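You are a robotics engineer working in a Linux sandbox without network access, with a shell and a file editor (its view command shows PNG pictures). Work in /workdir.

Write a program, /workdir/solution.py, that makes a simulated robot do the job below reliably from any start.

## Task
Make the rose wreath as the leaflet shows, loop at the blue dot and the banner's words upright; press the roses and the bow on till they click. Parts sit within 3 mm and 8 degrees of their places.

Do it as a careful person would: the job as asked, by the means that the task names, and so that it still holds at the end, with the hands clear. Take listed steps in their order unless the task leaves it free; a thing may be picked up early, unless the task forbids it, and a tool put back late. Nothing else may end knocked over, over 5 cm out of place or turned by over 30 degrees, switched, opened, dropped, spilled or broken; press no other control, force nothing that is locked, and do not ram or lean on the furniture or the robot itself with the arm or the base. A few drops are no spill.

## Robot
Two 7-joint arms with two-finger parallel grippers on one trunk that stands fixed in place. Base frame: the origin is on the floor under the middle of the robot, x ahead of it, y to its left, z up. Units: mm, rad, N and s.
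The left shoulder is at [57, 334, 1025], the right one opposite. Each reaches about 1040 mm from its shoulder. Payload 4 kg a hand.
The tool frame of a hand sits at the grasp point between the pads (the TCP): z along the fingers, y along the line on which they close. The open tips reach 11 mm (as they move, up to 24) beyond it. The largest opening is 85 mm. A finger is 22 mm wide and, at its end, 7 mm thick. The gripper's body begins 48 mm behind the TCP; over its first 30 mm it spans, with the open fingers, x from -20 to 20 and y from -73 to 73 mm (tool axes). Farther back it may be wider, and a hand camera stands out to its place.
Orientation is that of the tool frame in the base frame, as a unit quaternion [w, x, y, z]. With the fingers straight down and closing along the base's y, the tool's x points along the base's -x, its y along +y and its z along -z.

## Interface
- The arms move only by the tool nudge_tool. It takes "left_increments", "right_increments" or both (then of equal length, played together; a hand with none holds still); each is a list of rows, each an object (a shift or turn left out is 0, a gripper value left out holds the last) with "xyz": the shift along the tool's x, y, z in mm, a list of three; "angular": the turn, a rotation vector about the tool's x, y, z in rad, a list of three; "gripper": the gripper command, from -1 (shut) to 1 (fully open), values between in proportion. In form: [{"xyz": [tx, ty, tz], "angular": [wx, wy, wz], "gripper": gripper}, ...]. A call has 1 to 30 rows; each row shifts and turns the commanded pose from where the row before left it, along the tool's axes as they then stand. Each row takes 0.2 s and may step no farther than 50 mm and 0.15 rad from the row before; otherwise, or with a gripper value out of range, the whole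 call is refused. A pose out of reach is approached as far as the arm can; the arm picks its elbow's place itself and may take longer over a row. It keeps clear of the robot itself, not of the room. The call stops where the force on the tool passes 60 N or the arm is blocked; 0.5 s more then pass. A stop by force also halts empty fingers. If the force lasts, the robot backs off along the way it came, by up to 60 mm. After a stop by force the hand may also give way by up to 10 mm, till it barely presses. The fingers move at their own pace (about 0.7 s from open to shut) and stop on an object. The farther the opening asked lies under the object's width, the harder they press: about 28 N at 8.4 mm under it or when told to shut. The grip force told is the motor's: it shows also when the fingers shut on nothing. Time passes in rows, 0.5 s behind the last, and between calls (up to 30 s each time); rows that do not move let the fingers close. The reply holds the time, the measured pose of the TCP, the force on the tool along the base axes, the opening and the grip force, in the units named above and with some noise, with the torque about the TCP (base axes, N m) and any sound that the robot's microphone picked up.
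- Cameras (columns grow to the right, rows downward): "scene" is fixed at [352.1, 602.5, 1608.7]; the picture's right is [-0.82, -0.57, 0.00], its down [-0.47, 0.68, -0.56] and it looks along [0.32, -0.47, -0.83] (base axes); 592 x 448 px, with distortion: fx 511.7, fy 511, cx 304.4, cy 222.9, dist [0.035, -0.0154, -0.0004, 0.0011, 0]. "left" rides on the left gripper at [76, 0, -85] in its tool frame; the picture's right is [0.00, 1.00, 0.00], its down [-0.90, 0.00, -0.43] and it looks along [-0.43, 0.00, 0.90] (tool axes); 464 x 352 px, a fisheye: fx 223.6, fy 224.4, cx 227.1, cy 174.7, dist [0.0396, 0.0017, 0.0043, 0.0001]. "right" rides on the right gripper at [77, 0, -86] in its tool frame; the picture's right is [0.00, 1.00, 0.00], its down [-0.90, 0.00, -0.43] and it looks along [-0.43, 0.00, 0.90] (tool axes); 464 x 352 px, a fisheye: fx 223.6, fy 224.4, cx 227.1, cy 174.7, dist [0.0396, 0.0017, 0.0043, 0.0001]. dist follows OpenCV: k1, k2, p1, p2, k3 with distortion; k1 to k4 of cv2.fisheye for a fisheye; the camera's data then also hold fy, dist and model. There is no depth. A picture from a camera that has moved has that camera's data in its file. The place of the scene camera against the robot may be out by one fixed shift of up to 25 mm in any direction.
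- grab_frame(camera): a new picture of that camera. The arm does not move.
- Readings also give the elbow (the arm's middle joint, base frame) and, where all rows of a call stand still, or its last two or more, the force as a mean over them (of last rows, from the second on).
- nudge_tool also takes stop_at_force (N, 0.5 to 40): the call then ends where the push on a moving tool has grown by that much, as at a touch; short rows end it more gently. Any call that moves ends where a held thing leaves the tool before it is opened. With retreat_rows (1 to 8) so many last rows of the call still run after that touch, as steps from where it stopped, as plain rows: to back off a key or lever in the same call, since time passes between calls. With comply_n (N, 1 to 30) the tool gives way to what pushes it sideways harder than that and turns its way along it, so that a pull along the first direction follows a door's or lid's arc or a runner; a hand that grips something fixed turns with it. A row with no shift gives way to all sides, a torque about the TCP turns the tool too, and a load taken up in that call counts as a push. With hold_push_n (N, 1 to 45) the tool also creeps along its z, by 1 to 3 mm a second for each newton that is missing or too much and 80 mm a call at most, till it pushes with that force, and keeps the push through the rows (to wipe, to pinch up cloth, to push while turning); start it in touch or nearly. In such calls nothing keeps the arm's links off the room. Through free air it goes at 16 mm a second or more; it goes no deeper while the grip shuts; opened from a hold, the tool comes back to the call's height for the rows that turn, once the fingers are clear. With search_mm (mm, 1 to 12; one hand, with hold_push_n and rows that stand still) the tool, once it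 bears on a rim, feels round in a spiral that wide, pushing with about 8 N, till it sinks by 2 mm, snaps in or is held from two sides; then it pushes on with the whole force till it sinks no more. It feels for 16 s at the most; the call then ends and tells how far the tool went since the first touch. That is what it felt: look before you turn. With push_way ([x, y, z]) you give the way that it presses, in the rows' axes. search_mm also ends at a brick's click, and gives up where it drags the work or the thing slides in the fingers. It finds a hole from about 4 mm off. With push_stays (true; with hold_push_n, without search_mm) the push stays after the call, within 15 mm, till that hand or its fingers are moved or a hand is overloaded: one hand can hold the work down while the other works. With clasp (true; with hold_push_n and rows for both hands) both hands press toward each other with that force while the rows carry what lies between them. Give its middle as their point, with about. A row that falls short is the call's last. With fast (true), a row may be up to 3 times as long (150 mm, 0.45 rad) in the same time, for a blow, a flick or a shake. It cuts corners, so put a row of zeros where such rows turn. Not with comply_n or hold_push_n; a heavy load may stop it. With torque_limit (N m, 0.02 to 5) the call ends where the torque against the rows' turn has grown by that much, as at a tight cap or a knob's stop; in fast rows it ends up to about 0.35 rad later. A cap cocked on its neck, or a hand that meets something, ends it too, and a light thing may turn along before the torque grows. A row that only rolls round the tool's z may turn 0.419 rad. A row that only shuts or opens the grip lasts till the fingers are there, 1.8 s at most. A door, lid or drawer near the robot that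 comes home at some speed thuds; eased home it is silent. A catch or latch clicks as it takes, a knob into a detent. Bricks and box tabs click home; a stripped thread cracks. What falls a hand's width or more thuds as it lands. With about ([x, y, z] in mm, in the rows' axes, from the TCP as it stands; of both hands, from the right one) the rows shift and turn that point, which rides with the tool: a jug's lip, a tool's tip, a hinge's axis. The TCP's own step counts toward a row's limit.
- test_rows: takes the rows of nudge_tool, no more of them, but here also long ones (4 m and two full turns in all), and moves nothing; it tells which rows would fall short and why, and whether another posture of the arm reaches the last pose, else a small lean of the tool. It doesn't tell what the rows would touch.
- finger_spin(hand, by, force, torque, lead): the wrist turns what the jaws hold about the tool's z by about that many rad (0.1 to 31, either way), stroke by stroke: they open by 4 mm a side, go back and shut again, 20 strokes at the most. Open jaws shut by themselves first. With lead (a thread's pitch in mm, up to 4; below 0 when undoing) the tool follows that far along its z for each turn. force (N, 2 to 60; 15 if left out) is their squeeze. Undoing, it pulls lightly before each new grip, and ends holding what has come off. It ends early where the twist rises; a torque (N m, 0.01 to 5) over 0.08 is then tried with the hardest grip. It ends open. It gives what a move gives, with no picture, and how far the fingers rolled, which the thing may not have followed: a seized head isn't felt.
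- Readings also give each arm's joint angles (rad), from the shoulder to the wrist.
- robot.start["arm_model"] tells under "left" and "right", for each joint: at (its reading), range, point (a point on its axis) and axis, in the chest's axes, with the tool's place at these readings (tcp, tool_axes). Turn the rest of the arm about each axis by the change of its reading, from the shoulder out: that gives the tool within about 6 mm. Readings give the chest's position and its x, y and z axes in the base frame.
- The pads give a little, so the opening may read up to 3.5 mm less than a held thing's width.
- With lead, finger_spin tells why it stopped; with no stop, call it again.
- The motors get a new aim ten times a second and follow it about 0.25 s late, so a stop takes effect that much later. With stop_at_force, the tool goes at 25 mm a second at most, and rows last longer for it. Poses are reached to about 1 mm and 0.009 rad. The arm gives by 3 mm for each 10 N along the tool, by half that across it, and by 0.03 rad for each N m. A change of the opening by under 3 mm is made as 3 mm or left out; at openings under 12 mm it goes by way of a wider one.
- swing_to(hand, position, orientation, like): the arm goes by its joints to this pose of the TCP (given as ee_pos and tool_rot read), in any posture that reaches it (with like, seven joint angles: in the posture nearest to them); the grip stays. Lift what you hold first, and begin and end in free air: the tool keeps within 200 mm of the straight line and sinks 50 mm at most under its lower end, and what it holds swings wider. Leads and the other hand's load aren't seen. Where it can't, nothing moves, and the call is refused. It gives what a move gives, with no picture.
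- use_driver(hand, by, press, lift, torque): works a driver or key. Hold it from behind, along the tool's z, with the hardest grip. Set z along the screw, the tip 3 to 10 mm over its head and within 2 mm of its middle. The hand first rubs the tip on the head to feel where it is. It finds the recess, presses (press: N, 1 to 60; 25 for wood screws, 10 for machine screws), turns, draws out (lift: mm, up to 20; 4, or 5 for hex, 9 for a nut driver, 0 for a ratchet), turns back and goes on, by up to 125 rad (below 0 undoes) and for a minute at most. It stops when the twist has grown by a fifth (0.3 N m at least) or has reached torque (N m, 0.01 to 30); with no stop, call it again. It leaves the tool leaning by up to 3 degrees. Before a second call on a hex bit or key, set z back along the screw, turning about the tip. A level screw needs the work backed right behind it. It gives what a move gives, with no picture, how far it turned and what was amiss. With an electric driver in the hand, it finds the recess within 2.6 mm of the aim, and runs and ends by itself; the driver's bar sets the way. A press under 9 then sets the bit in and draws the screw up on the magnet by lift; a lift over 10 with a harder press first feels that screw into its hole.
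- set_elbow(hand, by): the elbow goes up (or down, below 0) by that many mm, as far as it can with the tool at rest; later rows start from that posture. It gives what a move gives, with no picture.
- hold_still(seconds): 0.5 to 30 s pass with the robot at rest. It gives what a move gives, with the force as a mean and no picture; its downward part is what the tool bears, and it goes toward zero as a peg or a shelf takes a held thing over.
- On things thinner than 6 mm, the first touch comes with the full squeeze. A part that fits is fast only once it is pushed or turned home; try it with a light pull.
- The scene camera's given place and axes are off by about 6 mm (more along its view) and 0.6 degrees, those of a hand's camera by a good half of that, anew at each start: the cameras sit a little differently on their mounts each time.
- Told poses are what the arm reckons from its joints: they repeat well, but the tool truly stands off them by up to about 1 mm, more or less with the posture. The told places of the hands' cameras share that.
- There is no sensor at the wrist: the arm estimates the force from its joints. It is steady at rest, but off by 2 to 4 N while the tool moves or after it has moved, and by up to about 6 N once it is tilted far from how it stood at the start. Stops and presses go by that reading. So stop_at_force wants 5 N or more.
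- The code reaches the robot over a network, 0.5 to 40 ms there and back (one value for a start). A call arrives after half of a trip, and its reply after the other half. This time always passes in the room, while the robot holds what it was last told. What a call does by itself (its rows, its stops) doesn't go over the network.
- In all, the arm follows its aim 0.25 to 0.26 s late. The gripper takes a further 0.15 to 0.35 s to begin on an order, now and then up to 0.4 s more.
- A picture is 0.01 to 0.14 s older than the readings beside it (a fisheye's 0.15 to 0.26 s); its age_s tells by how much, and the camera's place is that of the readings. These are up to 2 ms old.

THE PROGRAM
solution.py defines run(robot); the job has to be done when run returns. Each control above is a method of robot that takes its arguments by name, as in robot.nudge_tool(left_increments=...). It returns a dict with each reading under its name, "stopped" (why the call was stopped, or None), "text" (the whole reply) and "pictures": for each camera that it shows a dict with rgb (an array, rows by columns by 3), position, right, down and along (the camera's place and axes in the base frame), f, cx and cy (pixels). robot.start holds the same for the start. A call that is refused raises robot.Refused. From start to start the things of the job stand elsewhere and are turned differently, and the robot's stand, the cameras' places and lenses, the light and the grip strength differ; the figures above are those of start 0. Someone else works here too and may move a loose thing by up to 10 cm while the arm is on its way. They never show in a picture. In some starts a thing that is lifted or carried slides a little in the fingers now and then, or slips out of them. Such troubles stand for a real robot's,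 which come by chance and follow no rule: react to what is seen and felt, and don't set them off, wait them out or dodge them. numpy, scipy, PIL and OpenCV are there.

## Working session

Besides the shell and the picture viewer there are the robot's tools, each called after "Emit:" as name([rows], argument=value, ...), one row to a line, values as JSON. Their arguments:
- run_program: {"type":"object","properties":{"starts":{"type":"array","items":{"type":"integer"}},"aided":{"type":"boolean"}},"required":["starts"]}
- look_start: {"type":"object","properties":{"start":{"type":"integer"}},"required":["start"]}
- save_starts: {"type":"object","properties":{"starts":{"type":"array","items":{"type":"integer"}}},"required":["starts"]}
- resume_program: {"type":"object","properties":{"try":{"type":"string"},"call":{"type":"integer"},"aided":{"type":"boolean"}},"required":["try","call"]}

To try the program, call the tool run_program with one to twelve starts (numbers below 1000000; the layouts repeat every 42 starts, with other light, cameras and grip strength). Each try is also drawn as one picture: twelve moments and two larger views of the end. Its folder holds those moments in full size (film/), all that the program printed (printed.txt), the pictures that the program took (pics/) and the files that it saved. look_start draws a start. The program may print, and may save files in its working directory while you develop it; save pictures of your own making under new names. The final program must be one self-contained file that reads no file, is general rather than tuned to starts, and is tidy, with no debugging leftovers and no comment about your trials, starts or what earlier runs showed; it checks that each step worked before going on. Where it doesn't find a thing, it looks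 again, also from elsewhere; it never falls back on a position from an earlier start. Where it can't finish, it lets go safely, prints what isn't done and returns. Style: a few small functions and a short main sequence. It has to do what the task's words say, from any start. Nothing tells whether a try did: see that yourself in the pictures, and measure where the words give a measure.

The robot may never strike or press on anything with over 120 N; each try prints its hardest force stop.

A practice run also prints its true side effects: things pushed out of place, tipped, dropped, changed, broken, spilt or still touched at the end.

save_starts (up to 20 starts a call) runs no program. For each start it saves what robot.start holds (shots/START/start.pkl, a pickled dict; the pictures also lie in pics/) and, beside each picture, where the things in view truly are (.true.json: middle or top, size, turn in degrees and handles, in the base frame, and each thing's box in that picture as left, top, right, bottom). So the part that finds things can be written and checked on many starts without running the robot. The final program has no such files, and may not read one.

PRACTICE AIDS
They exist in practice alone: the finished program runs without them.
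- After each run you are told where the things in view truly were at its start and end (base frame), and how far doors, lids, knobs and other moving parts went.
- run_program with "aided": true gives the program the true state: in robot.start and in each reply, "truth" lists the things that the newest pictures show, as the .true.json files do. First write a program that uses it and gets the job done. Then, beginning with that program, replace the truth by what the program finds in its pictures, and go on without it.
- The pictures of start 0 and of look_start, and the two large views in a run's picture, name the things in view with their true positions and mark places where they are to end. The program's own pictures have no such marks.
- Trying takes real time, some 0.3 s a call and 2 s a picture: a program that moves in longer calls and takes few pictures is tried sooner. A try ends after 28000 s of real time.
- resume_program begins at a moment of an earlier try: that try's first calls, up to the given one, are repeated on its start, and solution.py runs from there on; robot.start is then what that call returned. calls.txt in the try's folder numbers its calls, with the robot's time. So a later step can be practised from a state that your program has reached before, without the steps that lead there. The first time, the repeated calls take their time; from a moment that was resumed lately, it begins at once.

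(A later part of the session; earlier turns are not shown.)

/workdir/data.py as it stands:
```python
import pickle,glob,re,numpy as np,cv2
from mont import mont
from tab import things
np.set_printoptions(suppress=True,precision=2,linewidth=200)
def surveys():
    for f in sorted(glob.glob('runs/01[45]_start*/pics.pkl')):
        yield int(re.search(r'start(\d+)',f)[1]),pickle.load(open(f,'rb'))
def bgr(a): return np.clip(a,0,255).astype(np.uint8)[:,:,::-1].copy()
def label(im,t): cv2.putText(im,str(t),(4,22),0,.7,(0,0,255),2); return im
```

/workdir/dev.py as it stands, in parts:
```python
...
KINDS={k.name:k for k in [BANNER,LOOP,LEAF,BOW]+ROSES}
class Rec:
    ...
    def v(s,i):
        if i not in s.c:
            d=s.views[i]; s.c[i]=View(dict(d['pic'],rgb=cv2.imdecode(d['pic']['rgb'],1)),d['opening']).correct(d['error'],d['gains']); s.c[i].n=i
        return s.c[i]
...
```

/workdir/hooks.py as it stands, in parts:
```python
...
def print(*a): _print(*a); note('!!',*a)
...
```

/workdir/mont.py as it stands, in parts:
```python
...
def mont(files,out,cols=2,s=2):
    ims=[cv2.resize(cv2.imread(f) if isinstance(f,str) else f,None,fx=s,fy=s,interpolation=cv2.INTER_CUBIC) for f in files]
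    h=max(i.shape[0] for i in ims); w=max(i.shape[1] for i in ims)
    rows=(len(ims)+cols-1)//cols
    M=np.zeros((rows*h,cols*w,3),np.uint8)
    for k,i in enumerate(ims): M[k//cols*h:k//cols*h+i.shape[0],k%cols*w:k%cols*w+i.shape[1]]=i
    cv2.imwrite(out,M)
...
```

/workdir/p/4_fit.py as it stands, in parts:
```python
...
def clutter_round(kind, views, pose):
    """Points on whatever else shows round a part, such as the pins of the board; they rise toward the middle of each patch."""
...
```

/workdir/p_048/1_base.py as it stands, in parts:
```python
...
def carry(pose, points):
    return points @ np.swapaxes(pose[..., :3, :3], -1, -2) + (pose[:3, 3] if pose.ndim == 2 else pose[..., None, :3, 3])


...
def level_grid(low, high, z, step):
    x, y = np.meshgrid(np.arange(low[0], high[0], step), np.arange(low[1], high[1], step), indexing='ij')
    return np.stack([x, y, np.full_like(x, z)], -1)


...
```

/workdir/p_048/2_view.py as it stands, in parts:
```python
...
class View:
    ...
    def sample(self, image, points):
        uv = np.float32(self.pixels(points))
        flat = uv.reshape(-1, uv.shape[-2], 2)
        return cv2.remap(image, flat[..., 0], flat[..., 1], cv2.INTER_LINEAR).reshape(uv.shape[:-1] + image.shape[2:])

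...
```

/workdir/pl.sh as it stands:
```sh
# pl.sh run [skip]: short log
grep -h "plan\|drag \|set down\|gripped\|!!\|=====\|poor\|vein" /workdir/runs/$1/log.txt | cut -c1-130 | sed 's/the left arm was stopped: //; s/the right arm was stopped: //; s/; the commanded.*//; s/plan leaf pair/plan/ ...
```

Emit:
run_program(starts=[26,18,19,3])

```text
start 26: the program ran to its end; ended at 947 s after 605 calls; force stops 0; side effects: none; picture: runs/054_start26/film.png
truly, at the start (base frame, mm): wreath hoop middle [591.0, 10.0, 765.0], turned -95.0 degrees; greeting banner middle [677.0, 298.0, 769.0], turned -91.0 degrees; hanging loop middle [582.0, 210.0, 769.0], turned 179.0 degrees; leaf pair middle [469.0, 393.0, 768.0], turned -91.0 degrees; leaf pair middle [467.0, 301.0, 768.0], turned -91.0 degrees; leaf pair middle [466.0, 209.0, 768.0], turned -91.0 degrees; leaf pair middle [527.0, 392.0, 768.0], turned -91.0 degrees; leaf pair middle [525.0, 300.0, 768.0], turned -91.0 degrees; leaf pair middle [524.0, 208.0, 768.0], turned -91.0 degrees; leaf pair middle [585.0, 391.0, 768.0], turned -91.0 degrees; leaf pair middle [583.0, 299.0, 768.0], turned -91.0 degrees; wreath rose middle [585.0, -306.0, 774.0], turned -124.0 degrees; wreath rose middle [518.0, -224.0, 774.0], turned 147.0 degrees; wreath rose middle [701.0, -281.0, 774.0], turned 93.0 degrees; wreath rose middle [457.0, -361.0, 774.0], turned 179.0 degrees; wreath rose middle [594.0, -416.0, 774.0], turned 4.0 degrees
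truly, at the end (base frame, mm): wreath hoop middle [593.0, 15.0, 765.0], turned -94.0 degrees; greeting banner middle [608.0, 14.0, 761.0], turned -94.0 degrees; hanging loop middle [704.0, 7.0, 765.0], turned -94.0 degrees; leaf pair middle [504.0, -11.0, 767.0], turned -144.0 degrees; leaf pair middle [541.0, -62.0, 767.0], turned -105.0 degrees; leaf pair middle [552.0, 99.0, 767.0], turned -44.0 degrees; leaf pair middle [508.0, 53.0, 767.0], turned -3.0 degrees; leaf pair middle [603.0, -78.0, 767.0], turned 117.0 degrees; leaf pair middle [615.0, 105.0, 767.0], turned -83.0 degrees; leaf pair middle [660.0, -49.0, 767.0], turned -24.0 degrees; leaf pair middle [668.0, 70.0, 767.0], turned -124.0 degrees; wreath rose middle [585.0, -306.0, 774.0], turned -124.0 degrees; wreath rose middle [518.0, -224.0, 774.0], turned 147.0 degrees; wreath rose middle [701.0, -281.0, 774.0], turned 93.0 degrees; wreath rose middle [457.0, -361.0, 774.0], turned 179.0 degrees; wreath rose middle [594.0, -416.0, 774.0], turned 4.0 degrees
Peg 0: the left arm was stopped: TEST DROP.
Peg 0: the fingers met something beside the loop.
Peg 0: the left arm was stopped: stopped in row 13 (left hand): the held thing left the tool; the commanded pose is now the measured one.
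Peg 2: the left arm was stopped: TEST DROP.
Peg 4: the left arm was stopped: TEST DROP.
Peg 6: the left arm was stopped: TEST DROP.
Peg 7: the left arm was stopped: TEST DROP.

start 18: the program ran to its end; ended at 1009 s after 598 calls; force stops 0; side effects: none; picture: runs/054_start18/film.png
truly, at the start (base frame, mm): wreath hoop middle [675.0, -77.0, 765.0], turned -92.0 degrees; greeting banner middle [735.0, 205.0, 769.0], turned -90.0 degrees; hanging loop middle [641.0, 116.0, 769.0], turned 180.0 degrees; leaf pair middle [525.0, 297.0, 768.0], turned -90.0 degrees; leaf pair middle [525.0, 205.0, 768.0], turned -90.0 degrees; leaf pair middle [525.0, 113.0, 768.0], turned -90.0 degrees; leaf pair middle [583.0, 297.0, 768.0], turned -90.0 degrees; leaf pair middle [583.0, 205.0, 768.0], turned -90.0 degrees; leaf pair middle [583.0, 113.0, 768.0], turned -90.0 degrees; leaf pair middle [641.0, 297.0, 768.0], turned -90.0 degrees; leaf pair middle [641.0, 205.0, 768.0], turned -90.0 degrees; wreath rose middle [646.0, -357.0, 774.0], turned -17.0 degrees; wreath rose middle [520.0, -312.0, 774.0], turned -158.0 degrees; wreath rose middle [819.0, -376.0, 765.0], turned 46.0 degrees; wreath rose middle [586.0, -521.0, 774.0], turned -140.0 degrees; wreath rose middle [670.0, -486.0, 774.0], turned -67.0 degrees
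truly, at the end (base frame, mm): wreath hoop middle [600.0, -76.0, 765.0], turned -92.0 degrees; greeting banner middle [617.0, -77.0, 761.0], turned -92.0 degrees; hanging loop middle [712.0, -80.0, 765.0], turned -92.0 degrees; leaf pair middle [619.0, 15.0, 767.0], turned 98.0 degrees; leaf pair middle [674.0, -19.0, 767.0], turned -122.0 degrees; leaf pair middle [670.0, -138.0, 767.0], turned -21.0 degrees; leaf pair middle [556.0, 6.0, 767.0], turned -42.0 degrees; leaf pair middle [551.0, -155.0, 767.0], turned -101.0 degrees; leaf pair middle [613.0, -168.0, 767.0], turned -58.0 degrees; leaf pair middle [514.0, -41.0, 767.0], turned 178.0 degrees; leaf pair middle [513.0, -105.0, 767.0], turned 38.0 degrees; wreath rose middle [646.0, -357.0, 774.0], turned -17.0 degrees; wreath rose middle [520.0, -312.0, 774.0], turned -158.0 degrees; wreath rose middle [819.0, -376.0, 765.0], turned 46.0 degrees; wreath rose middle [586.0, -521.0, 774.0], turned -140.0 degrees; wreath rose middle [670.0, -486.0, 774.0], turned -67.0 degrees
Peg 2: the left arm was stopped: TEST DROP.
Peg 3: the left arm was stopped: TEST DROP.
Peg 4: the left arm was stopped: TEST DROP.
Peg 5: the left arm was stopped: TEST DROP.
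Peg 7: the left arm was stopped: TEST DROP.
Peg 8: the left arm was stopped: TEST DROP.
Peg 8: the fingers met something beside the leaf pair.

start 19: the program ran to its end; ended at 2278 s after 1250 calls; force stops 0; side effects: none; picture: runs/054_start19/film.png
truly, at the start (base frame, mm): wreath hoop middle [623.0, -47.0, 765.0], turned -91.0 degrees; greeting banner middle [740.0, 244.0, 769.0], turned -93.0 degrees; hanging loop middle [641.0, 160.0, 769.0], turned 177.0 degrees; leaf pair middle [535.0, 348.0, 768.0], turned -93.0 degrees; leaf pair middle [530.0, 256.0, 768.0], turned -93.0 degrees; leaf pair middle [525.0, 164.0, 768.0], turned -93.0 degrees; leaf pair middle [593.0, 344.0, 768.0], turned -93.0 degrees; leaf pair middle [588.0, 252.0, 768.0], turned -93.0 degrees; leaf pair middle [583.0, 161.0, 768.0], turned -93.0 degrees; leaf pair middle [651.0, 341.0, 768.0], turned -93.0 degrees; leaf pair middle [646.0, 249.0, 768.0], turned -93.0 degrees; wreath rose middle [672.0, -344.0, 774.0], turned -65.0 degrees; wreath rose middle [543.0, -211.0, 774.0], turned -23.0 degrees; wreath rose middle [749.0, -362.0, 774.0], turned 30.0 degrees; wreath rose middle [562.0, -512.0, 765.0], turned -156.0 degrees; wreath rose middle [595.0, -382.0, 774.0], turned 84.0 degrees
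truly, at the end (base frame, mm): wreath hoop middle [622.0, -45.0, 765.0], turned -91.0 degrees; greeting banner middle [638.0, -45.0, 761.0], turned -91.0 degrees; hanging loop middle [733.0, -47.0, 765.0], turned -91.0 degrees; leaf pair middle [577.0, 36.0, 767.0], turned -41.0 degrees; leaf pair middle [692.0, -106.0, 767.0], turned -21.0 degrees; leaf pair middle [636.0, -136.0, 767.0], turned -60.0 degrees; leaf pair middle [640.0, 47.0, 767.0], turned 100.0 degrees; leaf pair middle [536.0, -10.0, 767.0], turned 179.0 degrees; leaf pair middle [574.0, -124.0, 767.0], turned -106.0 degrees; leaf pair middle [694.0, 13.0, 767.0], turned 58.0 degrees; leaf pair middle [534.0, -74.0, 767.0], turned -141.0 degrees; wreath rose middle [672.0, -344.0, 774.0], turned -65.0 degrees; wreath rose middle [543.0, -211.0, 774.0], turned -23.0 degrees; wreath rose middle [749.0, -362.0, 774.0], turned 30.0 degrees; wreath rose middle [562.0, -512.0, 765.0], turned -156.0 degrees; wreath rose middle [595.0, -382.0, 774.0], turned 84.0 degrees
Peg 0: the left arm was stopped: TEST DROP.
Peg 0: the loop could not be taken the right way round.
Peg 0: the loop could not be taken the right way round.
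Peg 0: the loop has slid in the fingers.
Peg 1: the left arm was stopped: TEST DROP.
Peg 2: the left arm was stopped: TEST DROP.
Peg 4: the left arm was stopped: TEST DROP.
Peg 5: the left arm was stopped: TEST DROP.
Peg 6: the left arm was stopped: TEST DROP.
Peg 7: the left arm was stopped: TEST DROP.
Peg 7: the leaf pair could not be taken the right way round.
Peg 7: the leaf pair is not in the fingers.
Peg 7: the leaf pair is not in the fingers.
Peg 8: the left arm was stopped: TEST DROP.
Peg 8: the fingers met something beside the leaf pair.

start 3: the program ran to its end; ended at 2088 s after 1140 calls; force stops 0; side effects: none; picture: runs/054_start3/film.png
truly, at the start (base frame, mm): wreath hoop middle [659.0, 62.0, 765.0], turned -89.0 degrees; greeting banner middle [735.0, 355.0, 769.0], turned -90.0 degrees; hanging loop middle [641.0, 266.0, 769.0], turned 180.0 degrees; leaf pair middle [525.0, 447.0, 768.0], turned -90.0 degrees; leaf pair middle [525.0, 355.0, 768.0], turned -90.0 degrees; leaf pair middle [525.0, 263.0, 768.0], turned -90.0 degrees; leaf pair middle [583.0, 447.0, 768.0], turned -90.0 degrees; leaf pair middle [583.0, 355.0, 768.0], turned -90.0 degrees; leaf pair middle [583.0, 263.0, 768.0], turned -90.0 degrees; leaf pair middle [641.0, 447.0, 768.0], turned -90.0 degrees; leaf pair middle [641.0, 355.0, 768.0], turned -90.0 degrees; wreath rose middle [645.0, -245.0, 774.0], turned -90.0 degrees; wreath rose middle [526.0, -107.0, 774.0], turned 78.0 degrees; wreath rose middle [817.0, -225.0, 765.0], turned -64.0 degrees; wreath rose middle [585.0, -401.0, 765.0], turned -175.0 degrees; wreath rose middle [652.0, -374.0, 774.0], turned 83.0 degrees
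truly, at the end (base frame, mm): wreath hoop middle [619.0, 61.0, 765.0], turned -89.0 degrees; greeting banner middle [635.0, 61.0, 761.0], turned -90.0 degrees; hanging loop middle [731.0, 62.0, 765.0], turned -89.0 degrees; leaf pair middle [532.0, 28.0, 767.0], turned -140.0 degrees; leaf pair middle [572.0, 141.0, 767.0], turned -39.0 degrees; leaf pair middle [637.0, -30.0, 767.0], turned 121.0 degrees; leaf pair middle [531.0, 92.0, 767.0], turned 0.0 degrees; leaf pair middle [634.0, 152.0, 767.0], turned -80.0 degrees; leaf pair middle [691.0, 2.0, 767.0], turned 161.0 degrees; leaf pair middle [574.0, -20.0, 767.0], turned -100.0 degrees; leaf pair middle [689.0, 121.0, 767.0], turned -120.0 degrees; wreath rose middle [645.0, -245.0, 774.0], turned -90.0 degrees; wreath rose middle [526.0, -107.0, 774.0], turned 78.0 degrees; wreath rose middle [817.0, -225.0, 765.0], turned -64.0 degrees; wreath rose middle [585.0, -401.0, 765.0], turned -175.0 degrees; wreath rose middle [652.0, -374.0, 774.0], turned 83.0 degrees
Peg 0: the left arm was stopped: TEST DROP.
Peg 1: the left arm was stopped: TEST DROP.
Peg 1: the fingers met something beside the leaf pair.
Peg 1: the fingers met something beside the leaf pair.
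Peg 2: the left arm was stopped: TEST DROP.
Peg 2: the fingers met something beside the leaf pair.
Peg 2: the fingers met something beside the leaf pair.
Peg 2: the fingers met something beside the leaf pair.
Peg 4: the left arm was stopped: TEST DROP.
Peg 4: the fingers met something beside the leaf pair.
Peg 4: the left arm was stopped: stopped in row 3 (left hand): the held thing left the tool; the commanded pose is now the measured one.
Peg 4: the fingers met something beside the leaf pair.
Peg 5: the left arm was stopped: TEST DROP.
Peg 6: the left arm was stopped: TEST DROP.
Peg 6: the fingers met something beside the leaf pair.
Peg 7: the left arm was stopped: TEST DROP.
Peg 8: the left arm was stopped: TEST DROP.
Peg 8: the fingers met something beside the leaf pair.
```

```bash
cd /workdir && sh pl.sh 054_start19 4 | grep -v vein | awk '/===== loop/,/===== leaf pair 1/; /===== leaf pair 7/,/===== leaf pair 8/' | cut -c1-115; sh pl.sh 054_start3 4 | grep -v vein | awk '/===== leaf pair 1/,/===== leaf pair 3/' | cut -c1-115
```

```text
c65 ===== loop 0 t 91.00
c68 plan loop <642.1 179.4 763.3|-93.1 0.7 0.1> 0.08 True 2.08 0.00 30 [86.9 -15.0 0.8]
c70 plan loop <641.9 179.4 762.9|-93.0 -0.0 0.0> 0.08 True 2.05 0.00 30 [87.0 -15.0 0.8]
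c73 gripped 16.00 30.60
c74 !! Peg 0: TEST DROP.
c90 plan loop <626.1 182.8 763.0|-106.1 -7.8 88.5> 0.08 False 201.57 0.85 23 [-13.0 72.1 -13.7]
c90 drag [-3.6 13.5 0.0] <615.8 166.3 804.5|72.2 0.0 180.0>
c105 plan loop <626.3 183.3 761.9|-105.8 -9.3 87.4> 0.14 False 233.51 19.91 23 [161.9 69.2 -19.0]
c105 drag [-3.6 13.5 0.0] <616.1 166.8 804.3|-17.8 0.0 180.0>
c120 plan loop <617.9 185.1 761.3|-95.9 -11.1 -90.9> 0.38 False 252.66 38.23 23 [169.0 68.5 -13.4]
c120 drag [0.0 14.0 0.0] <621.3 165.9 804.5|-107.9 0.0 -180.0>
c135 plan loop <626.3 182.8 762.6|-106.3 -7.2 89.7> 0.14 False 202.75 0.83 23 [-12.0 72.5 -14.2]
c135 drag [-7.2 -27.0 0.0] <615.9 166.2 803.7|-152.8 0.0 180.0>
c149 plan loop <618.9 183.1 762.5|-95.3 -9.9 88.9> 0.08 False 221.19 27.57 23 [-14.8 71.4 -19.8]
c149 drag [3.6 13.5 0.0] <611.9 165.0 805.1|71.8 0.0 180.0>
c164 plan loop <621.8 191.5 762.0|-100.5 -8.5 88.0> 0.11 False 228.14 17.46 23 [-12.3 71.4 -12.9]
c164 drag [3.6 13.5 0.0] <613.2 174.0 803.9|-18.0 0.0 180.0>
c169 !! Peg 0: the loop could not be taken the right way round.
c185 plan loop <622.7 191.2 762.8|-101.9 -8.8 89.0> 0.08 False 199.73 0.00 23 [-8.4 71.8 -8.3]
c185 drag [-3.6 13.5 0.0] <613.7 174.0 804.8|72.0 0.0 180.0>
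c200 plan loop <622.8 191.7 761.5|-101.5 -9.3 88.3> 0.10 False 225.36 5.55 23 [-8.5 68.5 -7.1]
c200 drag [0.0 14.0 0.0] <613.8 174.4 803.9|-17.9 0.0 180.0>
c215 plan loop <613.9 194.5 762.0|-90.6 -7.7 -90.5> 0.35 False 249.01 37.10 23 [174.5 70.0 -6.9]
c215 drag [0.0 28.0 0.0] <619.0 175.6 803.4|-108.0 0.0 -180.0>
c230 plan loop <622.3 193.3 761.9|-101.4 -9.4 89.5> 0.10 False 216.95 6.45 23 [-7.4 68.3 -7.2]
c230 drag [0.0 14.0 0.0] <613.4 176.0 804.2|-152.9 0.0 180.0>
c244 plan loop <622.6 193.5 763.2|-102.2 -8.1 89.2> 0.08 False 196.26 2.18 23 [-8.5 72.4 -8.8]
c244 drag [-3.6 13.5 0.0] <613.5 176.3 804.9|71.7 0.0 180.0>
c259 plan loop <622.5 194.3 761.4|-101.7 -9.0 88.1> 0.12 False 233.56 10.97 23 [-8.9 71.8 -7.8]
c259 drag [0.0 14.0 0.0] <613.6 177.0 803.6|-18.3 0.0 180.0>
c264 !! Peg 0: the loop could not be taken the right way round.
c280 plan loop <622.6 193.5 762.9|-102.4 -8.8 89.0> 0.08 False 212.66 17.91 23 [-13.3 70.5 -15.3]
c280 drag [-3.6 13.5 0.0] <613.4 176.3 805.0|71.7 0.0 180.0>
c295 plan loop <623.1 194.0 761.6|-103.0 -9.1 87.9> 0.11 False 228.43 8.98 23 [-10.4 71.5 -9.3]
c295 drag [-3.6 13.5 0.0] <613.8 176.9 803.9|-18.3 0.0 180.0>
c310 plan loop <614.0 194.9 763.0|-91.8 -6.4 -90.3> 0.36 False 233.83 35.81 23 [173.4 71.1 -8.6]
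c310 drag [0.0 14.0 0.0] <618.7 175.9 803.8|-108.2 0.0 -180.0>
c325 plan loop <622.6 193.3 762.1|-102.6 -9.1 89.4> 0.11 False 242.05 40.53 23 [-17.5 68.5 -21.9]
c325 drag [3.6 13.5 0.0] <613.3 176.1 804.3|-153.2 0.0 180.0>
c339 plan loop <623.2 193.8 763.8|-102.2 -7.0 89.1> 0.09 False 199.65 15.85 23 [-13.0 72.4 -15.4]
c339 drag [-3.6 13.5 0.0] <614.0 176.5 804.9|71.6 0.0 180.0>
c354 plan loop <631.4 192.4 755.8|-97.2 -6.8 4.3> 0.07 True 8.67 0.00 23 [263.0 -27.5 -3.9]
c356 plan loop <631.2 191.9 756.5|-96.9 -7.8 3.3> 0.09 True 7.95 0.00 30 [262.9 -23.1 -0.5]
c361 gripped 15.40 30.70
c370 !! Peg 0: the loop has slid in the fingers.
c371 set down <690.6 239.2 756.1|30.9 0.9 0.1> [30.0 9.0 -15.6]
c389 plan loop <692.3 239.7 755.0|4.0 1.5 2.6> 0.08 True 3.16 0.00 30 [183.7 -2.3 -10.2]
c391 plan loop <692.8 239.5 756.0|4.3 0.1 0.0> 0.10 True 2.76 0.00 30 [184.3 1.1 -15.0]
c394 gripped 16.00 30.90
c405 ===== leaf pair 1 t 749.80
c863 ===== leaf pair 7 t 1551.90
c866 plan <523.6 162.4 762.9|94.5 1.0 -0.2> 0.06 True 0.95 0.00 30 [94.5 -10.0 -0.8]
c868 plan <523.4 162.6 762.4|94.0 0.0 -0.0> 0.07 True 0.91 0.00 30 [94.0 -10.0 -0.7]
c873 gripped 16.00 31.20
c874 !! Peg 7: TEST DROP.
c890 plan <516.1 162.7 761.3|-83.1 -1.2 60.8> 0.23 False 151.18 0.00 23 [113.8 31.5 -40.7]
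c890 drag [38.1 -22.0 0.0] <512.9 162.4 795.5|63.9 0.0 180.0>
c905 plan <552.7 140.6 760.6|101.3 -0.7 -59.4> 0.09 False 157.06 0.00 23 [113.9 30.7 -39.5]
c905 drag [-22.0 -38.1 0.0] <549.6 140.0 794.9|-26.0 0.0 180.0>
c920 plan <552.1 138.7 759.4|104.8 -4.4 -50.6> 0.06 False 157.55 25.67 23 [92.3 -7.5 -39.2]
c920 drag [11.4 -42.5 0.0] <549.4 137.8 793.9|-115.8 0.0 -180.0>
c935 plan <551.3 119.7 754.4|119.1 -0.1 3.9> 0.06 True 26.55 13.89 23 [120.4 -18.8 -17.5]
c935 drag [-19.8 19.8 0.0] <548.6 119.6 787.5|-175.8 25.0 180.0>
c949 plan <551.0 119.8 753.9|115.2 -0.0 3.2> 0.06 True 28.58 13.25 23 [116.8 -24.4 -18.4]
c949 drag [-31.1 31.1 0.0] <548.7 117.1 786.8|49.0 10.0 180.0>
c964 plan <531.1 148.1 751.9|107.4 8.2 -31.0> 0.06 False 74.09 0.00 23 [116.1 16.6 -13.0]
c964 drag [-12.1 -7.0 0.0] <529.2 147.9 786.2|-40.6 0.0 180.0>
c969 !! Peg 7: the leaf pair could not be taken the right way round.
c985 plan <524.4 145.1 749.0|107.7 3.9 1.4> 0.06 True 17.60 11.95 23 [107.7 -19.1 -6.1]
c985 drag [-9.9 -9.9 0.0] <522.8 142.0 782.0|64.5 10.0 180.0>
c1000 plan <515.4 137.2 748.1|110.2 0.1 -3.1> 0.05 False 24.78 16.26 23 [111.3 -16.6 -12.6]
c1002 plan <514.8 135.4 755.9|110.1 0.0 0.0> 0.24 False 24.05 19.42 23 [110.8 -22.4 -11.5]
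c1006 gripped 0.00 25.20
c1007 !! Peg 7: the leaf pair is not in the fingers.
c1023 plan <515.1 136.7 748.5|110.1 -0.1 1.5> 0.05 False 30.00 20.99 23 [109.0 20.8 1.1]
c1025 plan <516.7 136.3 755.8|110.1 0.0 0.0> 0.31 False 30.69 22.44 23 [111.2 -16.6 -12.6]
c1027 plan <516.3 135.9 755.8|110.2 0.1 0.0> 0.27 False 29.78 25.16 23 [110.8 -22.4 -11.5]
c1033 gripped 0.00 24.70
c1034 !! Peg 7: the leaf pair is not in the fingers.
c1050 plan <519.8 137.4 748.8|108.9 -0.0 1.2> 0.05 True 25.13 14.14 23 [109.9 -16.9 -12.2]
c1050 drag [-11.4 -42.5 0.0] <510.7 134.8 780.8|66.5 5.0 180.0>
c1065 plan <508.8 98.5 748.0|110.0 -0.2 -1.5> 0.05 True 30.47 21.31 23 [110.7 -22.4 -11.5]
c1065 drag [-0.0 -44.0 0.0] <505.1 99.0 780.7|-8.5 10.0 180.0>
c1080 plan <510.6 58.8 747.6|-72.9 -0.9 0.6> 0.05 True 5.49 0.00 30 [107.1 -4.8 -1.5]
c1082 plan <510.3 58.6 749.9|-73.0 -0.0 -0.0> 0.09 True 5.00 0.00 23 [107.0 -19.1 -5.9]
c1086 gripped 16.00 31.20
c1116 ===== leaf pair 8 t 2034.20
c189 ===== leaf pair 1 t 355.30
c192 plan <640.8 354.1 762.5|90.3 0.2 0.0> 0.06 True 0.60 0.00 30 [90.3 0.0 0.0]
c194 plan <640.6 354.2 761.8|89.9 -0.0 -0.0> 0.07 True 0.00 0.00 30 [89.9 0.0 0.0]
c197 gripped 15.90 39.30
c198 !! Peg 1: TEST DROP.
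c215 plan <631.0 349.9 759.2|-89.1 7.8 40.1> 0.08 False 73.01 3.31 23 [80.0 -12.6 -26.1]
c215 drag [-14.0 0.0 0.0] <628.6 349.4 793.8|-135.3 0.0 -180.0>
c229 plan <630.0 349.4 758.6|-90.0 9.2 35.8> 0.09 False 54.94 0.00 23 [259.9 -11.3 -21.8]
c229 drag [-14.0 0.0 0.0] <627.9 348.9 793.1|89.9 0.0 180.0>
c244 plan <627.2 349.0 755.1|90.2 0.2 -1.3> 0.06 True 21.54 10.94 23 [89.1 19.9 -6.1]
c246 plan <627.0 348.7 756.0|90.1 0.0 -0.0> 0.06 True 20.62 10.59 23 [89.0 19.9 -6.1]
c251 !! Peg 1: the fingers met something beside the leaf pair.
c268 plan <627.1 348.9 754.8|-89.8 0.6 -1.3> 0.07 False 29.75 27.70 30 [90.2 10.0 0.0]
c268 drag [-12.1 -7.0 0.0] <626.5 348.5 787.8|-152.1 20.0 -180.0>
c282 plan <626.9 348.9 754.6|-89.9 0.4 -2.9> 0.06 True 19.47 8.31 23 [89.0 19.9 -6.1]
c284 plan <627.3 348.8 755.9|-90.0 0.0 -0.0> 0.07 True 18.36 8.33 23 [88.9 19.9 -6.1]
c287 !! Peg 1: the fingers met something beside the leaf pair.
c304 plan <627.0 349.1 755.0|-89.8 0.5 -1.6> 0.07 False 30.25 28.21 30 [90.2 10.0 0.0]
c306 plan <627.0 349.0 756.0|-89.8 0.0 0.0> 0.08 False 29.64 27.99 30 [90.2 10.0 0.0]
c309 gripped 5.20 38.20
c310 set down <690.0 341.0 756.1|-119.7 0.0 -0.9> [60.0 8.7 -5.0]
c324 plan <676.1 349.2 754.6|-116.8 0.7 0.2> 0.06 True 21.77 11.59 23 [242.1 15.0 -14.5]
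c324 drag [11.4 42.5 0.0] <676.0 349.2 786.2|90.0 0.0 180.0>
c339 plan <686.1 382.6 754.7|-116.8 -0.1 -0.2> 0.06 True 1.93 0.54 23 [243.2 0.0 0.0]
c341 plan <686.3 382.4 756.0|-116.9 0.0 -0.0> 0.07 True 1.65 0.00 23 [243.1 -4.5 2.3]
c347 gripped 15.90 40.20
c359 ===== leaf pair 2 t 667.60
c362 plan <641.7 374.0 762.9|66.2 0.1 -0.1> 0.06 True 0.00 0.00 30 [246.2 0.0 0.0]
c364 plan <641.8 373.9 763.1|66.2 -0.0 0.0> 0.07 True 0.00 0.00 30 [246.2 0.0 0.0]
c367 gripped 15.90 39.90
c368 !! Peg 2: TEST DROP.
c385 plan <633.9 383.0 759.2|55.6 -7.2 -36.6> 0.07 False 57.25 0.67 23 [221.4 -30.6 -3.7]
c385 drag [44.0 0.0 0.0] <631.9 383.9 793.7|-23.8 0.0 180.0>
c400 plan <641.7 384.4 754.8|-132.2 0.4 -0.0> 0.06 False 21.89 12.45 23 [49.4 -26.4 15.4]
c400 drag [44.0 0.0 0.0] <644.0 387.2 787.3|-128.9 10.0 180.0>
c414 plan <644.9 385.7 755.7|50.8 -1.3 0.9> 0.06 True 20.03 9.65 23 [231.9 -19.3 7.8]
c416 plan <645.0 385.8 756.0|51.0 -0.0 0.0> 0.07 True 19.37 9.34 23 [232.1 -19.3 7.8]
c421 !! Peg 2: the fingers met something beside the leaf pair.
c438 plan <644.3 385.6 755.0|51.0 0.1 1.1> 0.06 False 32.99 30.80 30 [231.0 -7.8 6.3]
c438 drag [44.0 0.0 0.0] <641.4 387.8 787.6|-36.9 10.0 180.0>
c453 plan <646.7 387.5 755.1|-133.9 -0.3 1.5> 0.06 True 22.14 17.45 23 [46.1 14.4 -13.9]
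c455 plan <646.3 387.7 756.0|-133.9 0.0 0.0> 0.07 True 22.07 17.41 23 [46.1 14.4 -13.9]
c458 !! Peg 2: the fingers met something beside the leaf pair.
c474 plan <646.5 387.7 755.4|46.0 -0.5 1.1> 0.07 False 30.51 22.90 23 [226.0 32.3 -31.3]
c476 plan <646.7 387.7 756.0|46.1 -0.0 -0.0> 0.07 False 30.21 22.77 23 [226.1 32.4 -31.2]
c479 !! Peg 2: the fingers met something beside the leaf pair.
c496 plan <648.8 392.7 755.2|45.6 0.4 2.3> 0.06 True 26.20 23.30 30 [45.6 -7.1 7.0]
c496 drag [-3.6 13.5 0.0] <646.3 395.2 788.0|-43.9 10.0 180.0>
c511 plan <647.0 401.3 754.4|45.5 -0.2 -0.0> 0.07 True 12.21 7.47 23 [45.5 14.3 -14.0]
c511 drag [-12.1 7.0 0.0] <647.0 401.3 785.9|-134.0 0.0 -180.0>
c525 plan <637.6 408.0 754.5|-134.6 0.0 -0.9> 0.06 True 15.68 10.76 23 [225.4 14.3 -14.0]
c525 drag [13.5 3.6 0.0] <637.6 408.0 786.2|91.1 0.0 180.0>
c540 plan <647.2 410.6 755.0|-135.0 0.6 -5.7> 0.12 True 24.90 22.95 23 [45.0 0.0 0.0]
c542 plan <647.3 410.0 756.0|-134.7 0.0 -0.0> 0.13 True 23.40 21.76 23 [45.3 -3.6 3.5]
c548 gripped 15.90 39.80
c561 ===== leaf pair 3 t 1037.70
```

```bash
cd /workdir && cat > t47.py <<'EOF'
from dev import *
import sys
def note(*a): pass
R=Rec(sys.argv[1]); A=[]
for c0 in map(int,sys.argv[2:]):
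    f=[f for f in R.fits if f[6]==c0 and f[0] in('identify','by_its_vein')]
    k=KINDS[f[0][1]]; best=min(f,key=lambda f:f[5][1]); V=[R.v(i) for i in best[2]]; part=best[5][0]
    pts=clutter_round(k,V,part); o=part[:3,3]
    g=level_grid(o-60,o+60,762,.5); w=V[0].sample(V[0].rgb,g); im=bgr(w).copy()
    for p in pts: cv2.circle(im,tuple(np.int32((p[1::-1]-o[1::-1]+60)*2).tolist()),1,(0,0,255),-1)
    for p in carry(part,k.points): cv2.circle(im,tuple(np.int32((p[1::-1]-o[1::-1]+60)*2).tolist()),1,(255,0,0),-1)
    A.append(label(cv2.resize(im,None,fx=1.3,fy=1.3),str(c0)))
mont(A,'v/a.png',4,1)
EOF
python t47.py 054_start3 229 244 268 385 400 438 474 511
```

```text
(no output)
```

View /workdir/v/a.png

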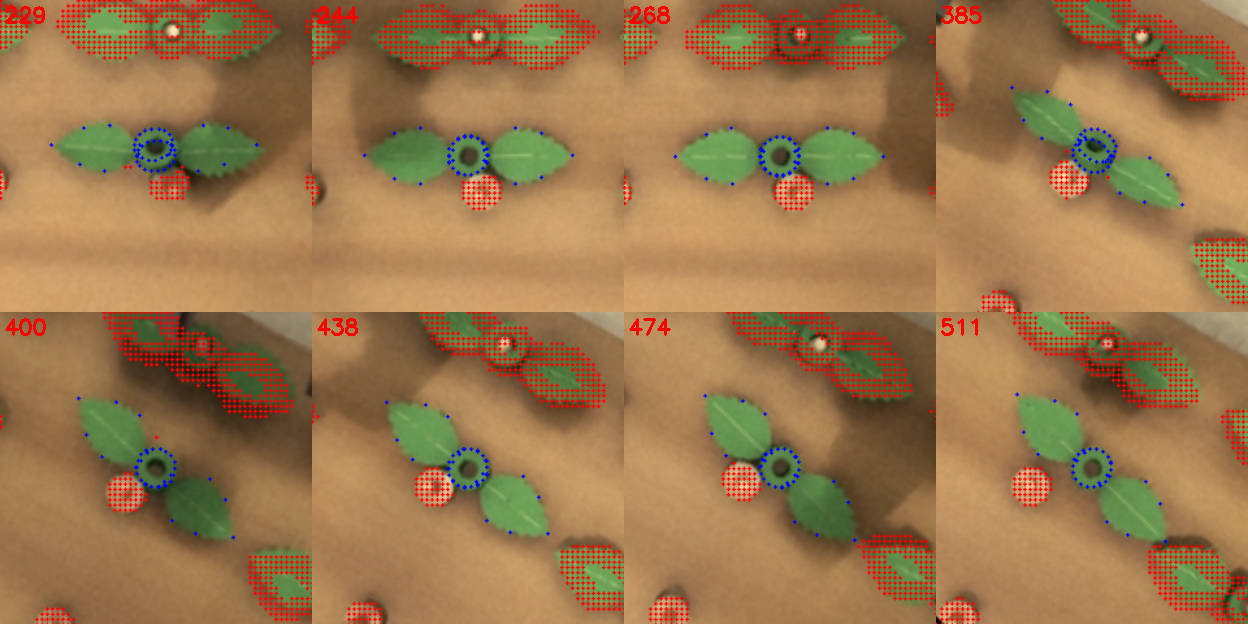

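```bash
cd /workdir && cat > t48.py <<'EOF'
import re,glob,sys
import numpy as np
for f in sorted(glob.glob('runs/0'+sys.argv[1]+'_*/log.txt')):
    L=[l for l in open(f) if re.match(r'c\d+ (plan|drag)',l)]
    num=lambda s:np.array(re.findall(r'-?\d+\.\d+',s),float)
    for i,l in enumerate(L):
        if ' drag ' in l and i+2<len(L) and 'dragged' in L[i+1]:
            a=num(L[i-1]); d=num(l); e=num(L[i+1]); b=num(L[i+2])
            if abs(a[5])>12 and abs(a[5])<168: continue
            print(f[5:16],l.split()[0],'way',d[:2],'tool moved',(e[:3]-d[3:6]).round(1),'tilt',d[7],'F',e[6:],'part',(b[:2]-a[:2]).round(0),'z',a[2])
EOF
python t48.py '[45][49]' | cut -c1-150
```

```text
049_start18 c148 way [-11.4  42.5] tool moved [-10.1  39.3   1.5] tilt 10.0 F [ 0.9 -4.2  7.9] part [-9. 38.] z 754.1
049_start18 c212 way [ -7.  -12.1] tool moved [ -5.4 -11.8   1.7] tilt 5.0 F [0.6 0.5 5.5] part [-4. -9.] z 754.4
049_start18 c272 way [-22.   38.1] tool moved [-22.1  39.3   2.9] tilt 25.0 F [ 0.7 -2.2  0.6] part [-21.  31.] z 754.2
049_start18 c376 way [11.4 42.5] tool moved [11.3 43.1  2.6] tilt 5.0 F [-0.8 -2.7  5.1] part [ 9. 36.] z 754.1
049_start18 c390 way [ 0. 44.] tool moved [ 0.3 43.8 -8.1] tilt 0.0 F [-0.3  0.  -0.3] part [ 5. 20.] z 754.0
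049_start18 c428 way [ 0. 44.] tool moved [ 2.7 41.8 -7.4] tilt 5.0 F [-0.7 -4.1  6.1] part [-3.  0.] z 749.3
049_start18 c465 way [-14.  -24.2] tool moved [-11.8 -22.1  -2.1] tilt 0.0 F [2.5 2.5 5.9] part [ 34. -60.] z 757.7
049_start18 c519 way [-22.  -38.1] tool moved [-24.1 -36.3  -8.3] tilt 20.0 F [-1.4 -0.7 -2.2] part [-11. -24.] z 759.2
049_start18 c534 way [38.1 22. ] tool moved [38.1 22.1  2.2] tilt 15.0 F [-2.  -2.   5.8] part [32. 19.] z 754.3
049_start18 c661 way [  7.2 -27. ] tool moved [  7.1 -25.2   1.7] tilt 0.0 F [-0.1  2.3  7.8] part [  6. -23.] z 754.6
049_start18 c719 way [14.  24.2] tool moved [13.8 21.3  1.8] tilt 0.0 F [-2.  -2.9  7.7] part [11. 16.] z 754.1
049_start19 c166 way [11.4 42.5] tool moved [12.5 39.3 -2.2] tilt 15.0 F [-1.8 -2.2  5.1] part [ 8. 17.] z 754.6
049_start19 c355 way [-11.4 -42.5] tool moved [ -8.7 -38.9   1. ] tilt 10.0 F [0.3 5.6 6.7] part [-11. -38.] z 762.2
049_start19 c369 way [11.4 42.5] tool moved [12.8 39.2  1.6] tilt 10.0 F [-1.7 -3.4  7.3] part [13. 38.] z 762.2
049_start19 c458 way [ -0. -44.] tool moved [  0.8 -42.5   0.7] tilt 5.0 F [1.1 4.2 5.8] part [ -1. -40.] z 763.0
049_start19 c473 way [-42.5 -11.4] tool moved [-39.4 -10.4   1.4] tilt 10.0 F [2.9 1.2 7.2] part [-38. -11.] z 762.5
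049_start19 c487 way [ 9.9 -9.9] tool moved [10.5 -8.5  0.1] tilt 0.0 F [-3.5  3.1  8.4] part [ 8. -7.] z 763.0
049_start19 c526 way [-7.2 27. ] tool moved [-5.5 25.8  0.7] tilt 10.0 F [ 0.5 -0.2  5.1] part [-6. 23.] z 762.9
049_start19 c564 way [ 31.1 -31.1] tool moved [ 31.  -29.2   1.3] tilt 5.0 F [-3.6  3.3  6.5] part [ 28. -25.] z 762.6
049_start26 c431 way [ 31.1 -31.1] tool moved [ 32.2 -28.5   2. ] tilt 20.0 F [-3.8  2.9  6.2] part [ 26. -28.] z 756.7
049_start26 c446 way [ -0. -44.] tool moved [  1.5 -42.3   1. ] tilt 0.0 F [0.1 3.6 7. ] part [  0. -41.] z 757.0
054_start18 c235 way [-22.  -38.1] tool moved [-20.1 -35.4  -0.7] tilt 10.0 F [0.5 1.6 4.9] part [ -9. -16.] z 754.4
054_start18 c312 way [28.  0.] tool moved [27.6 -1.2  2.1] tilt 10.0 F [-2.8 -0.5  6.9] part [24. -0.] z 761.7
054_start18 c438 way [-9.9 -9.9] tool moved [-8.  -9.1  1.1] tilt 0.0 F [3.1 1.7 4.6] part [-5. -6.] z 755.0
054_start18 c527 way [ 14.  -24.2] tool moved [ 13.6 -21.2  -2.8] tilt 15.0 F [-0.6  1.9  5.7] part [ 1. -0.] z 754.7
054_start18 c563 way [22.  38.1] tool moved [21.9 35.   0.9] tilt 10.0 F [-3.  -3.8  7.1] part [25. 37.] z 754.7
054_start19 c447 way [28.  0.] tool moved [27.5  0.4  3.3] tilt 20.0 F [-1.8 -0.4  7. ] part [26.  1.] z 753.6
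054_start19 c526 way [ -0. -28.] tool moved [  1.4 -26.3   2.2] tilt 0.0 F [-1.7  2.9  5.8] part [  0. -21.] z 754.0
054_start19 c692 way [ 31.1 -31.1] tool moved [ 32.1 -29.5  -1.4] tilt 0.0 F [-2.7  3.4  6.7] part [ 27. -23.] z 756.0
054_start19 c707 way [-11.4 -42.5] tool moved [ -8.1 -38.7   2.2] tilt 15.0 F [-0.6  5.   9.4] part [ -9. -37.] z 754.5
054_start19 c766 way [11.4 42.5] tool moved [12.  40.   1.6] tilt 5.0 F [-1.9 -2.2  5.8] part [ 9. 37.] z 761.9
054_start19 c780 way [42.5 11.4] tool moved [42.4 10.4 -0.7] tilt 15.0 F [-0.9 -0.8 -0.1] part [26.  7.] z 761.4
054_start19 c935 way [-19.8  19.8] tool moved [-12.5  17.3  -2.7] tilt 25.0 F [ 1.5 -1.4  5.8] part [-0.  0.] z 754.4
054_start19 c949 way [-31.1  31.1] tool moved [-29.8  29.2  -2. ] tilt 10.0 F [-0.7 -0.8  2.8] part [-20.  28.] z 753.9
054_start19 c985 way [-9.9 -9.9] tool moved [-7.7 -8.9  1.1] tilt 10.0 F [-1.   2.9  5.8] part [-9. -8.] z 749.0
054_start19 c1050 way [-11.4 -42.5] tool moved [-11.1 -42.2   1.8] tilt 5.0 F [-0.2  2.4  6.7] part [-11. -39.] z 748.8
054_start19 c1065 way [ -0. -44.] tool moved [  0.8 -42.5   2.5] tilt 10.0 F [-0.9  3.   7.6] part [  2. -40.] z 748.0
054_start19 c1166 way [-19.8  19.8] tool moved [-19.4  18.3   1.8] tilt 0.0 F [ 0.8 -2.3  7.6] part [-17.  16.] z 754.2
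054_start19 c1196 way [-24.2  14. ] tool moved [-21.7  13.9   2.2] tilt 10.0 F [ 1.4 -0.3  5.1] part [-21.  14.] z 748.4
054_start26 c139 way [-14.   24.2] tool moved [-12.3  22.9  -8.1] tilt 0.0 F [ 1.7 -1.5  3.2] part [-12.  22.] z 757.6
054_start26 c293 way [ -0. -14.] tool moved [  1.  -12.8   1.7] tilt 0.0 F [-1.1  2.2  5.7] part [  1. -10.] z 755.0
054_start26 c490 way [22.  38.1] tool moved [22.4 35.4  1.7] tilt 0.0 F [-2.8 -1.5  7.7] part [17. 28.] z 754.9
054_start26 c504 way [-11.4 -42.5] tool moved [ -9.5 -39.9   1.3] tilt 0.0 F [-0.5  3.1  5.9] part [ -7. -34.] z 755.0
054_start3/ c104 way [ 7.  12.1] tool moved [ 7.5  9.8 -2.6] tilt 0.0 F [-2.5 -2.2  5.5] part [6. 9.] z 768.1
054_start3/ c118 way [  3.6 -13.5] tool moved [  3.6 -14.5  -4.6] tilt 5.0 F [-2.8  2.   1.6] part [ 0. -1.] z 767.8
054_start3/ c158 way [28.  0.] tool moved [28.8 -0.1 -7.2] tilt 0.0 F [-2.5  0.9  6.7] part [18.  0.] z 755.3
054_start3/ c268 way [-12.1  -7. ] tool moved [-9.7 -5.5  0.8] tilt 20.0 F [-0.6  2.6  0.6] part [-0.  0.] z 754.8
054_start3/ c324 way [11.4 42.5] tool moved [12.4 40.3  1.5] tilt 0.0 F [-1.3 -1.1  5.8] part [10. 33.] z 754.6
054_start3/ c400 way [44.  0.] tool moved [44.5  1.4 -6. ] tilt 10.0 F [-4.5  0.6  5.1] part [3. 1.] z 754.8
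054_start3/ c438 way [44.  0.] tool moved [41.8  1.4 -6.4] tilt 10.0 F [-8.5  0.6 10.5] part [2. 2.] z 755.0
054_start3/ c496 way [-3.6 13.5] tool moved [-3.  12.1  0.9] tilt 10.0 F [ 1.4 -0.7  2.1] part [-2.  9.] z 755.2
054_start3/ c511 way [-12.1   7. ] tool moved [-10.4   6.5   2. ] tilt 0.0 F [1.  0.7 6.2] part [-9.  7.] z 754.4
054_start3/ c525 way [13.5  3.6] tool moved [13.8  3.   1.4] tilt 0.0 F [-3.5  0.5  6.6] part [10.  3.] z 754.5
054_start3/ c632 way [-7.  12.1] tool moved [-4.7 10.3  0.9] tilt 0.0 F [-0.2 -2.9  5.3] part [-3.  8.] z 754.9
054_start3/ c694 way [-22.  -38.1] tool moved [-20.3 -35.6   1.2] tilt 0.0 F [0.6 4.3 6.5] part [-17. -30.] z 754.6
054_start3/ c709 way [ -7.  -12.1] tool moved [-5.1 -9.5  0.7] tilt 0.0 F [1.1 4.4 5.8] part [-4. -9.] z 755.0
054_start3/ c724 way [ 38.1 -22. ] tool moved [ 37.9 -19.6  -3.8] tilt 15.0 F [-1.   0.5  2.8] part [18. -6.] z 754.5
054_start3/ c886 way [-27.   -7.2] tool moved [-24.8  -7.6   1. ] tilt 0.0 F [1.5 1.9 6.2] part [-22.  -7.] z 754.9
054_start3/ c1045 way [38.1 22. ] tool moved [37.7 22.1  1.1] tilt 0.0 F [-4.6 -1.1  7.5] part [29. 17.] z 761.8
054_start3/ c1104 way [19.8 19.8] tool moved [19.7 18.   1.6] tilt 0.0 F [-2.7 -3.7  5.9] part [16. 15.] z 754.3
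```

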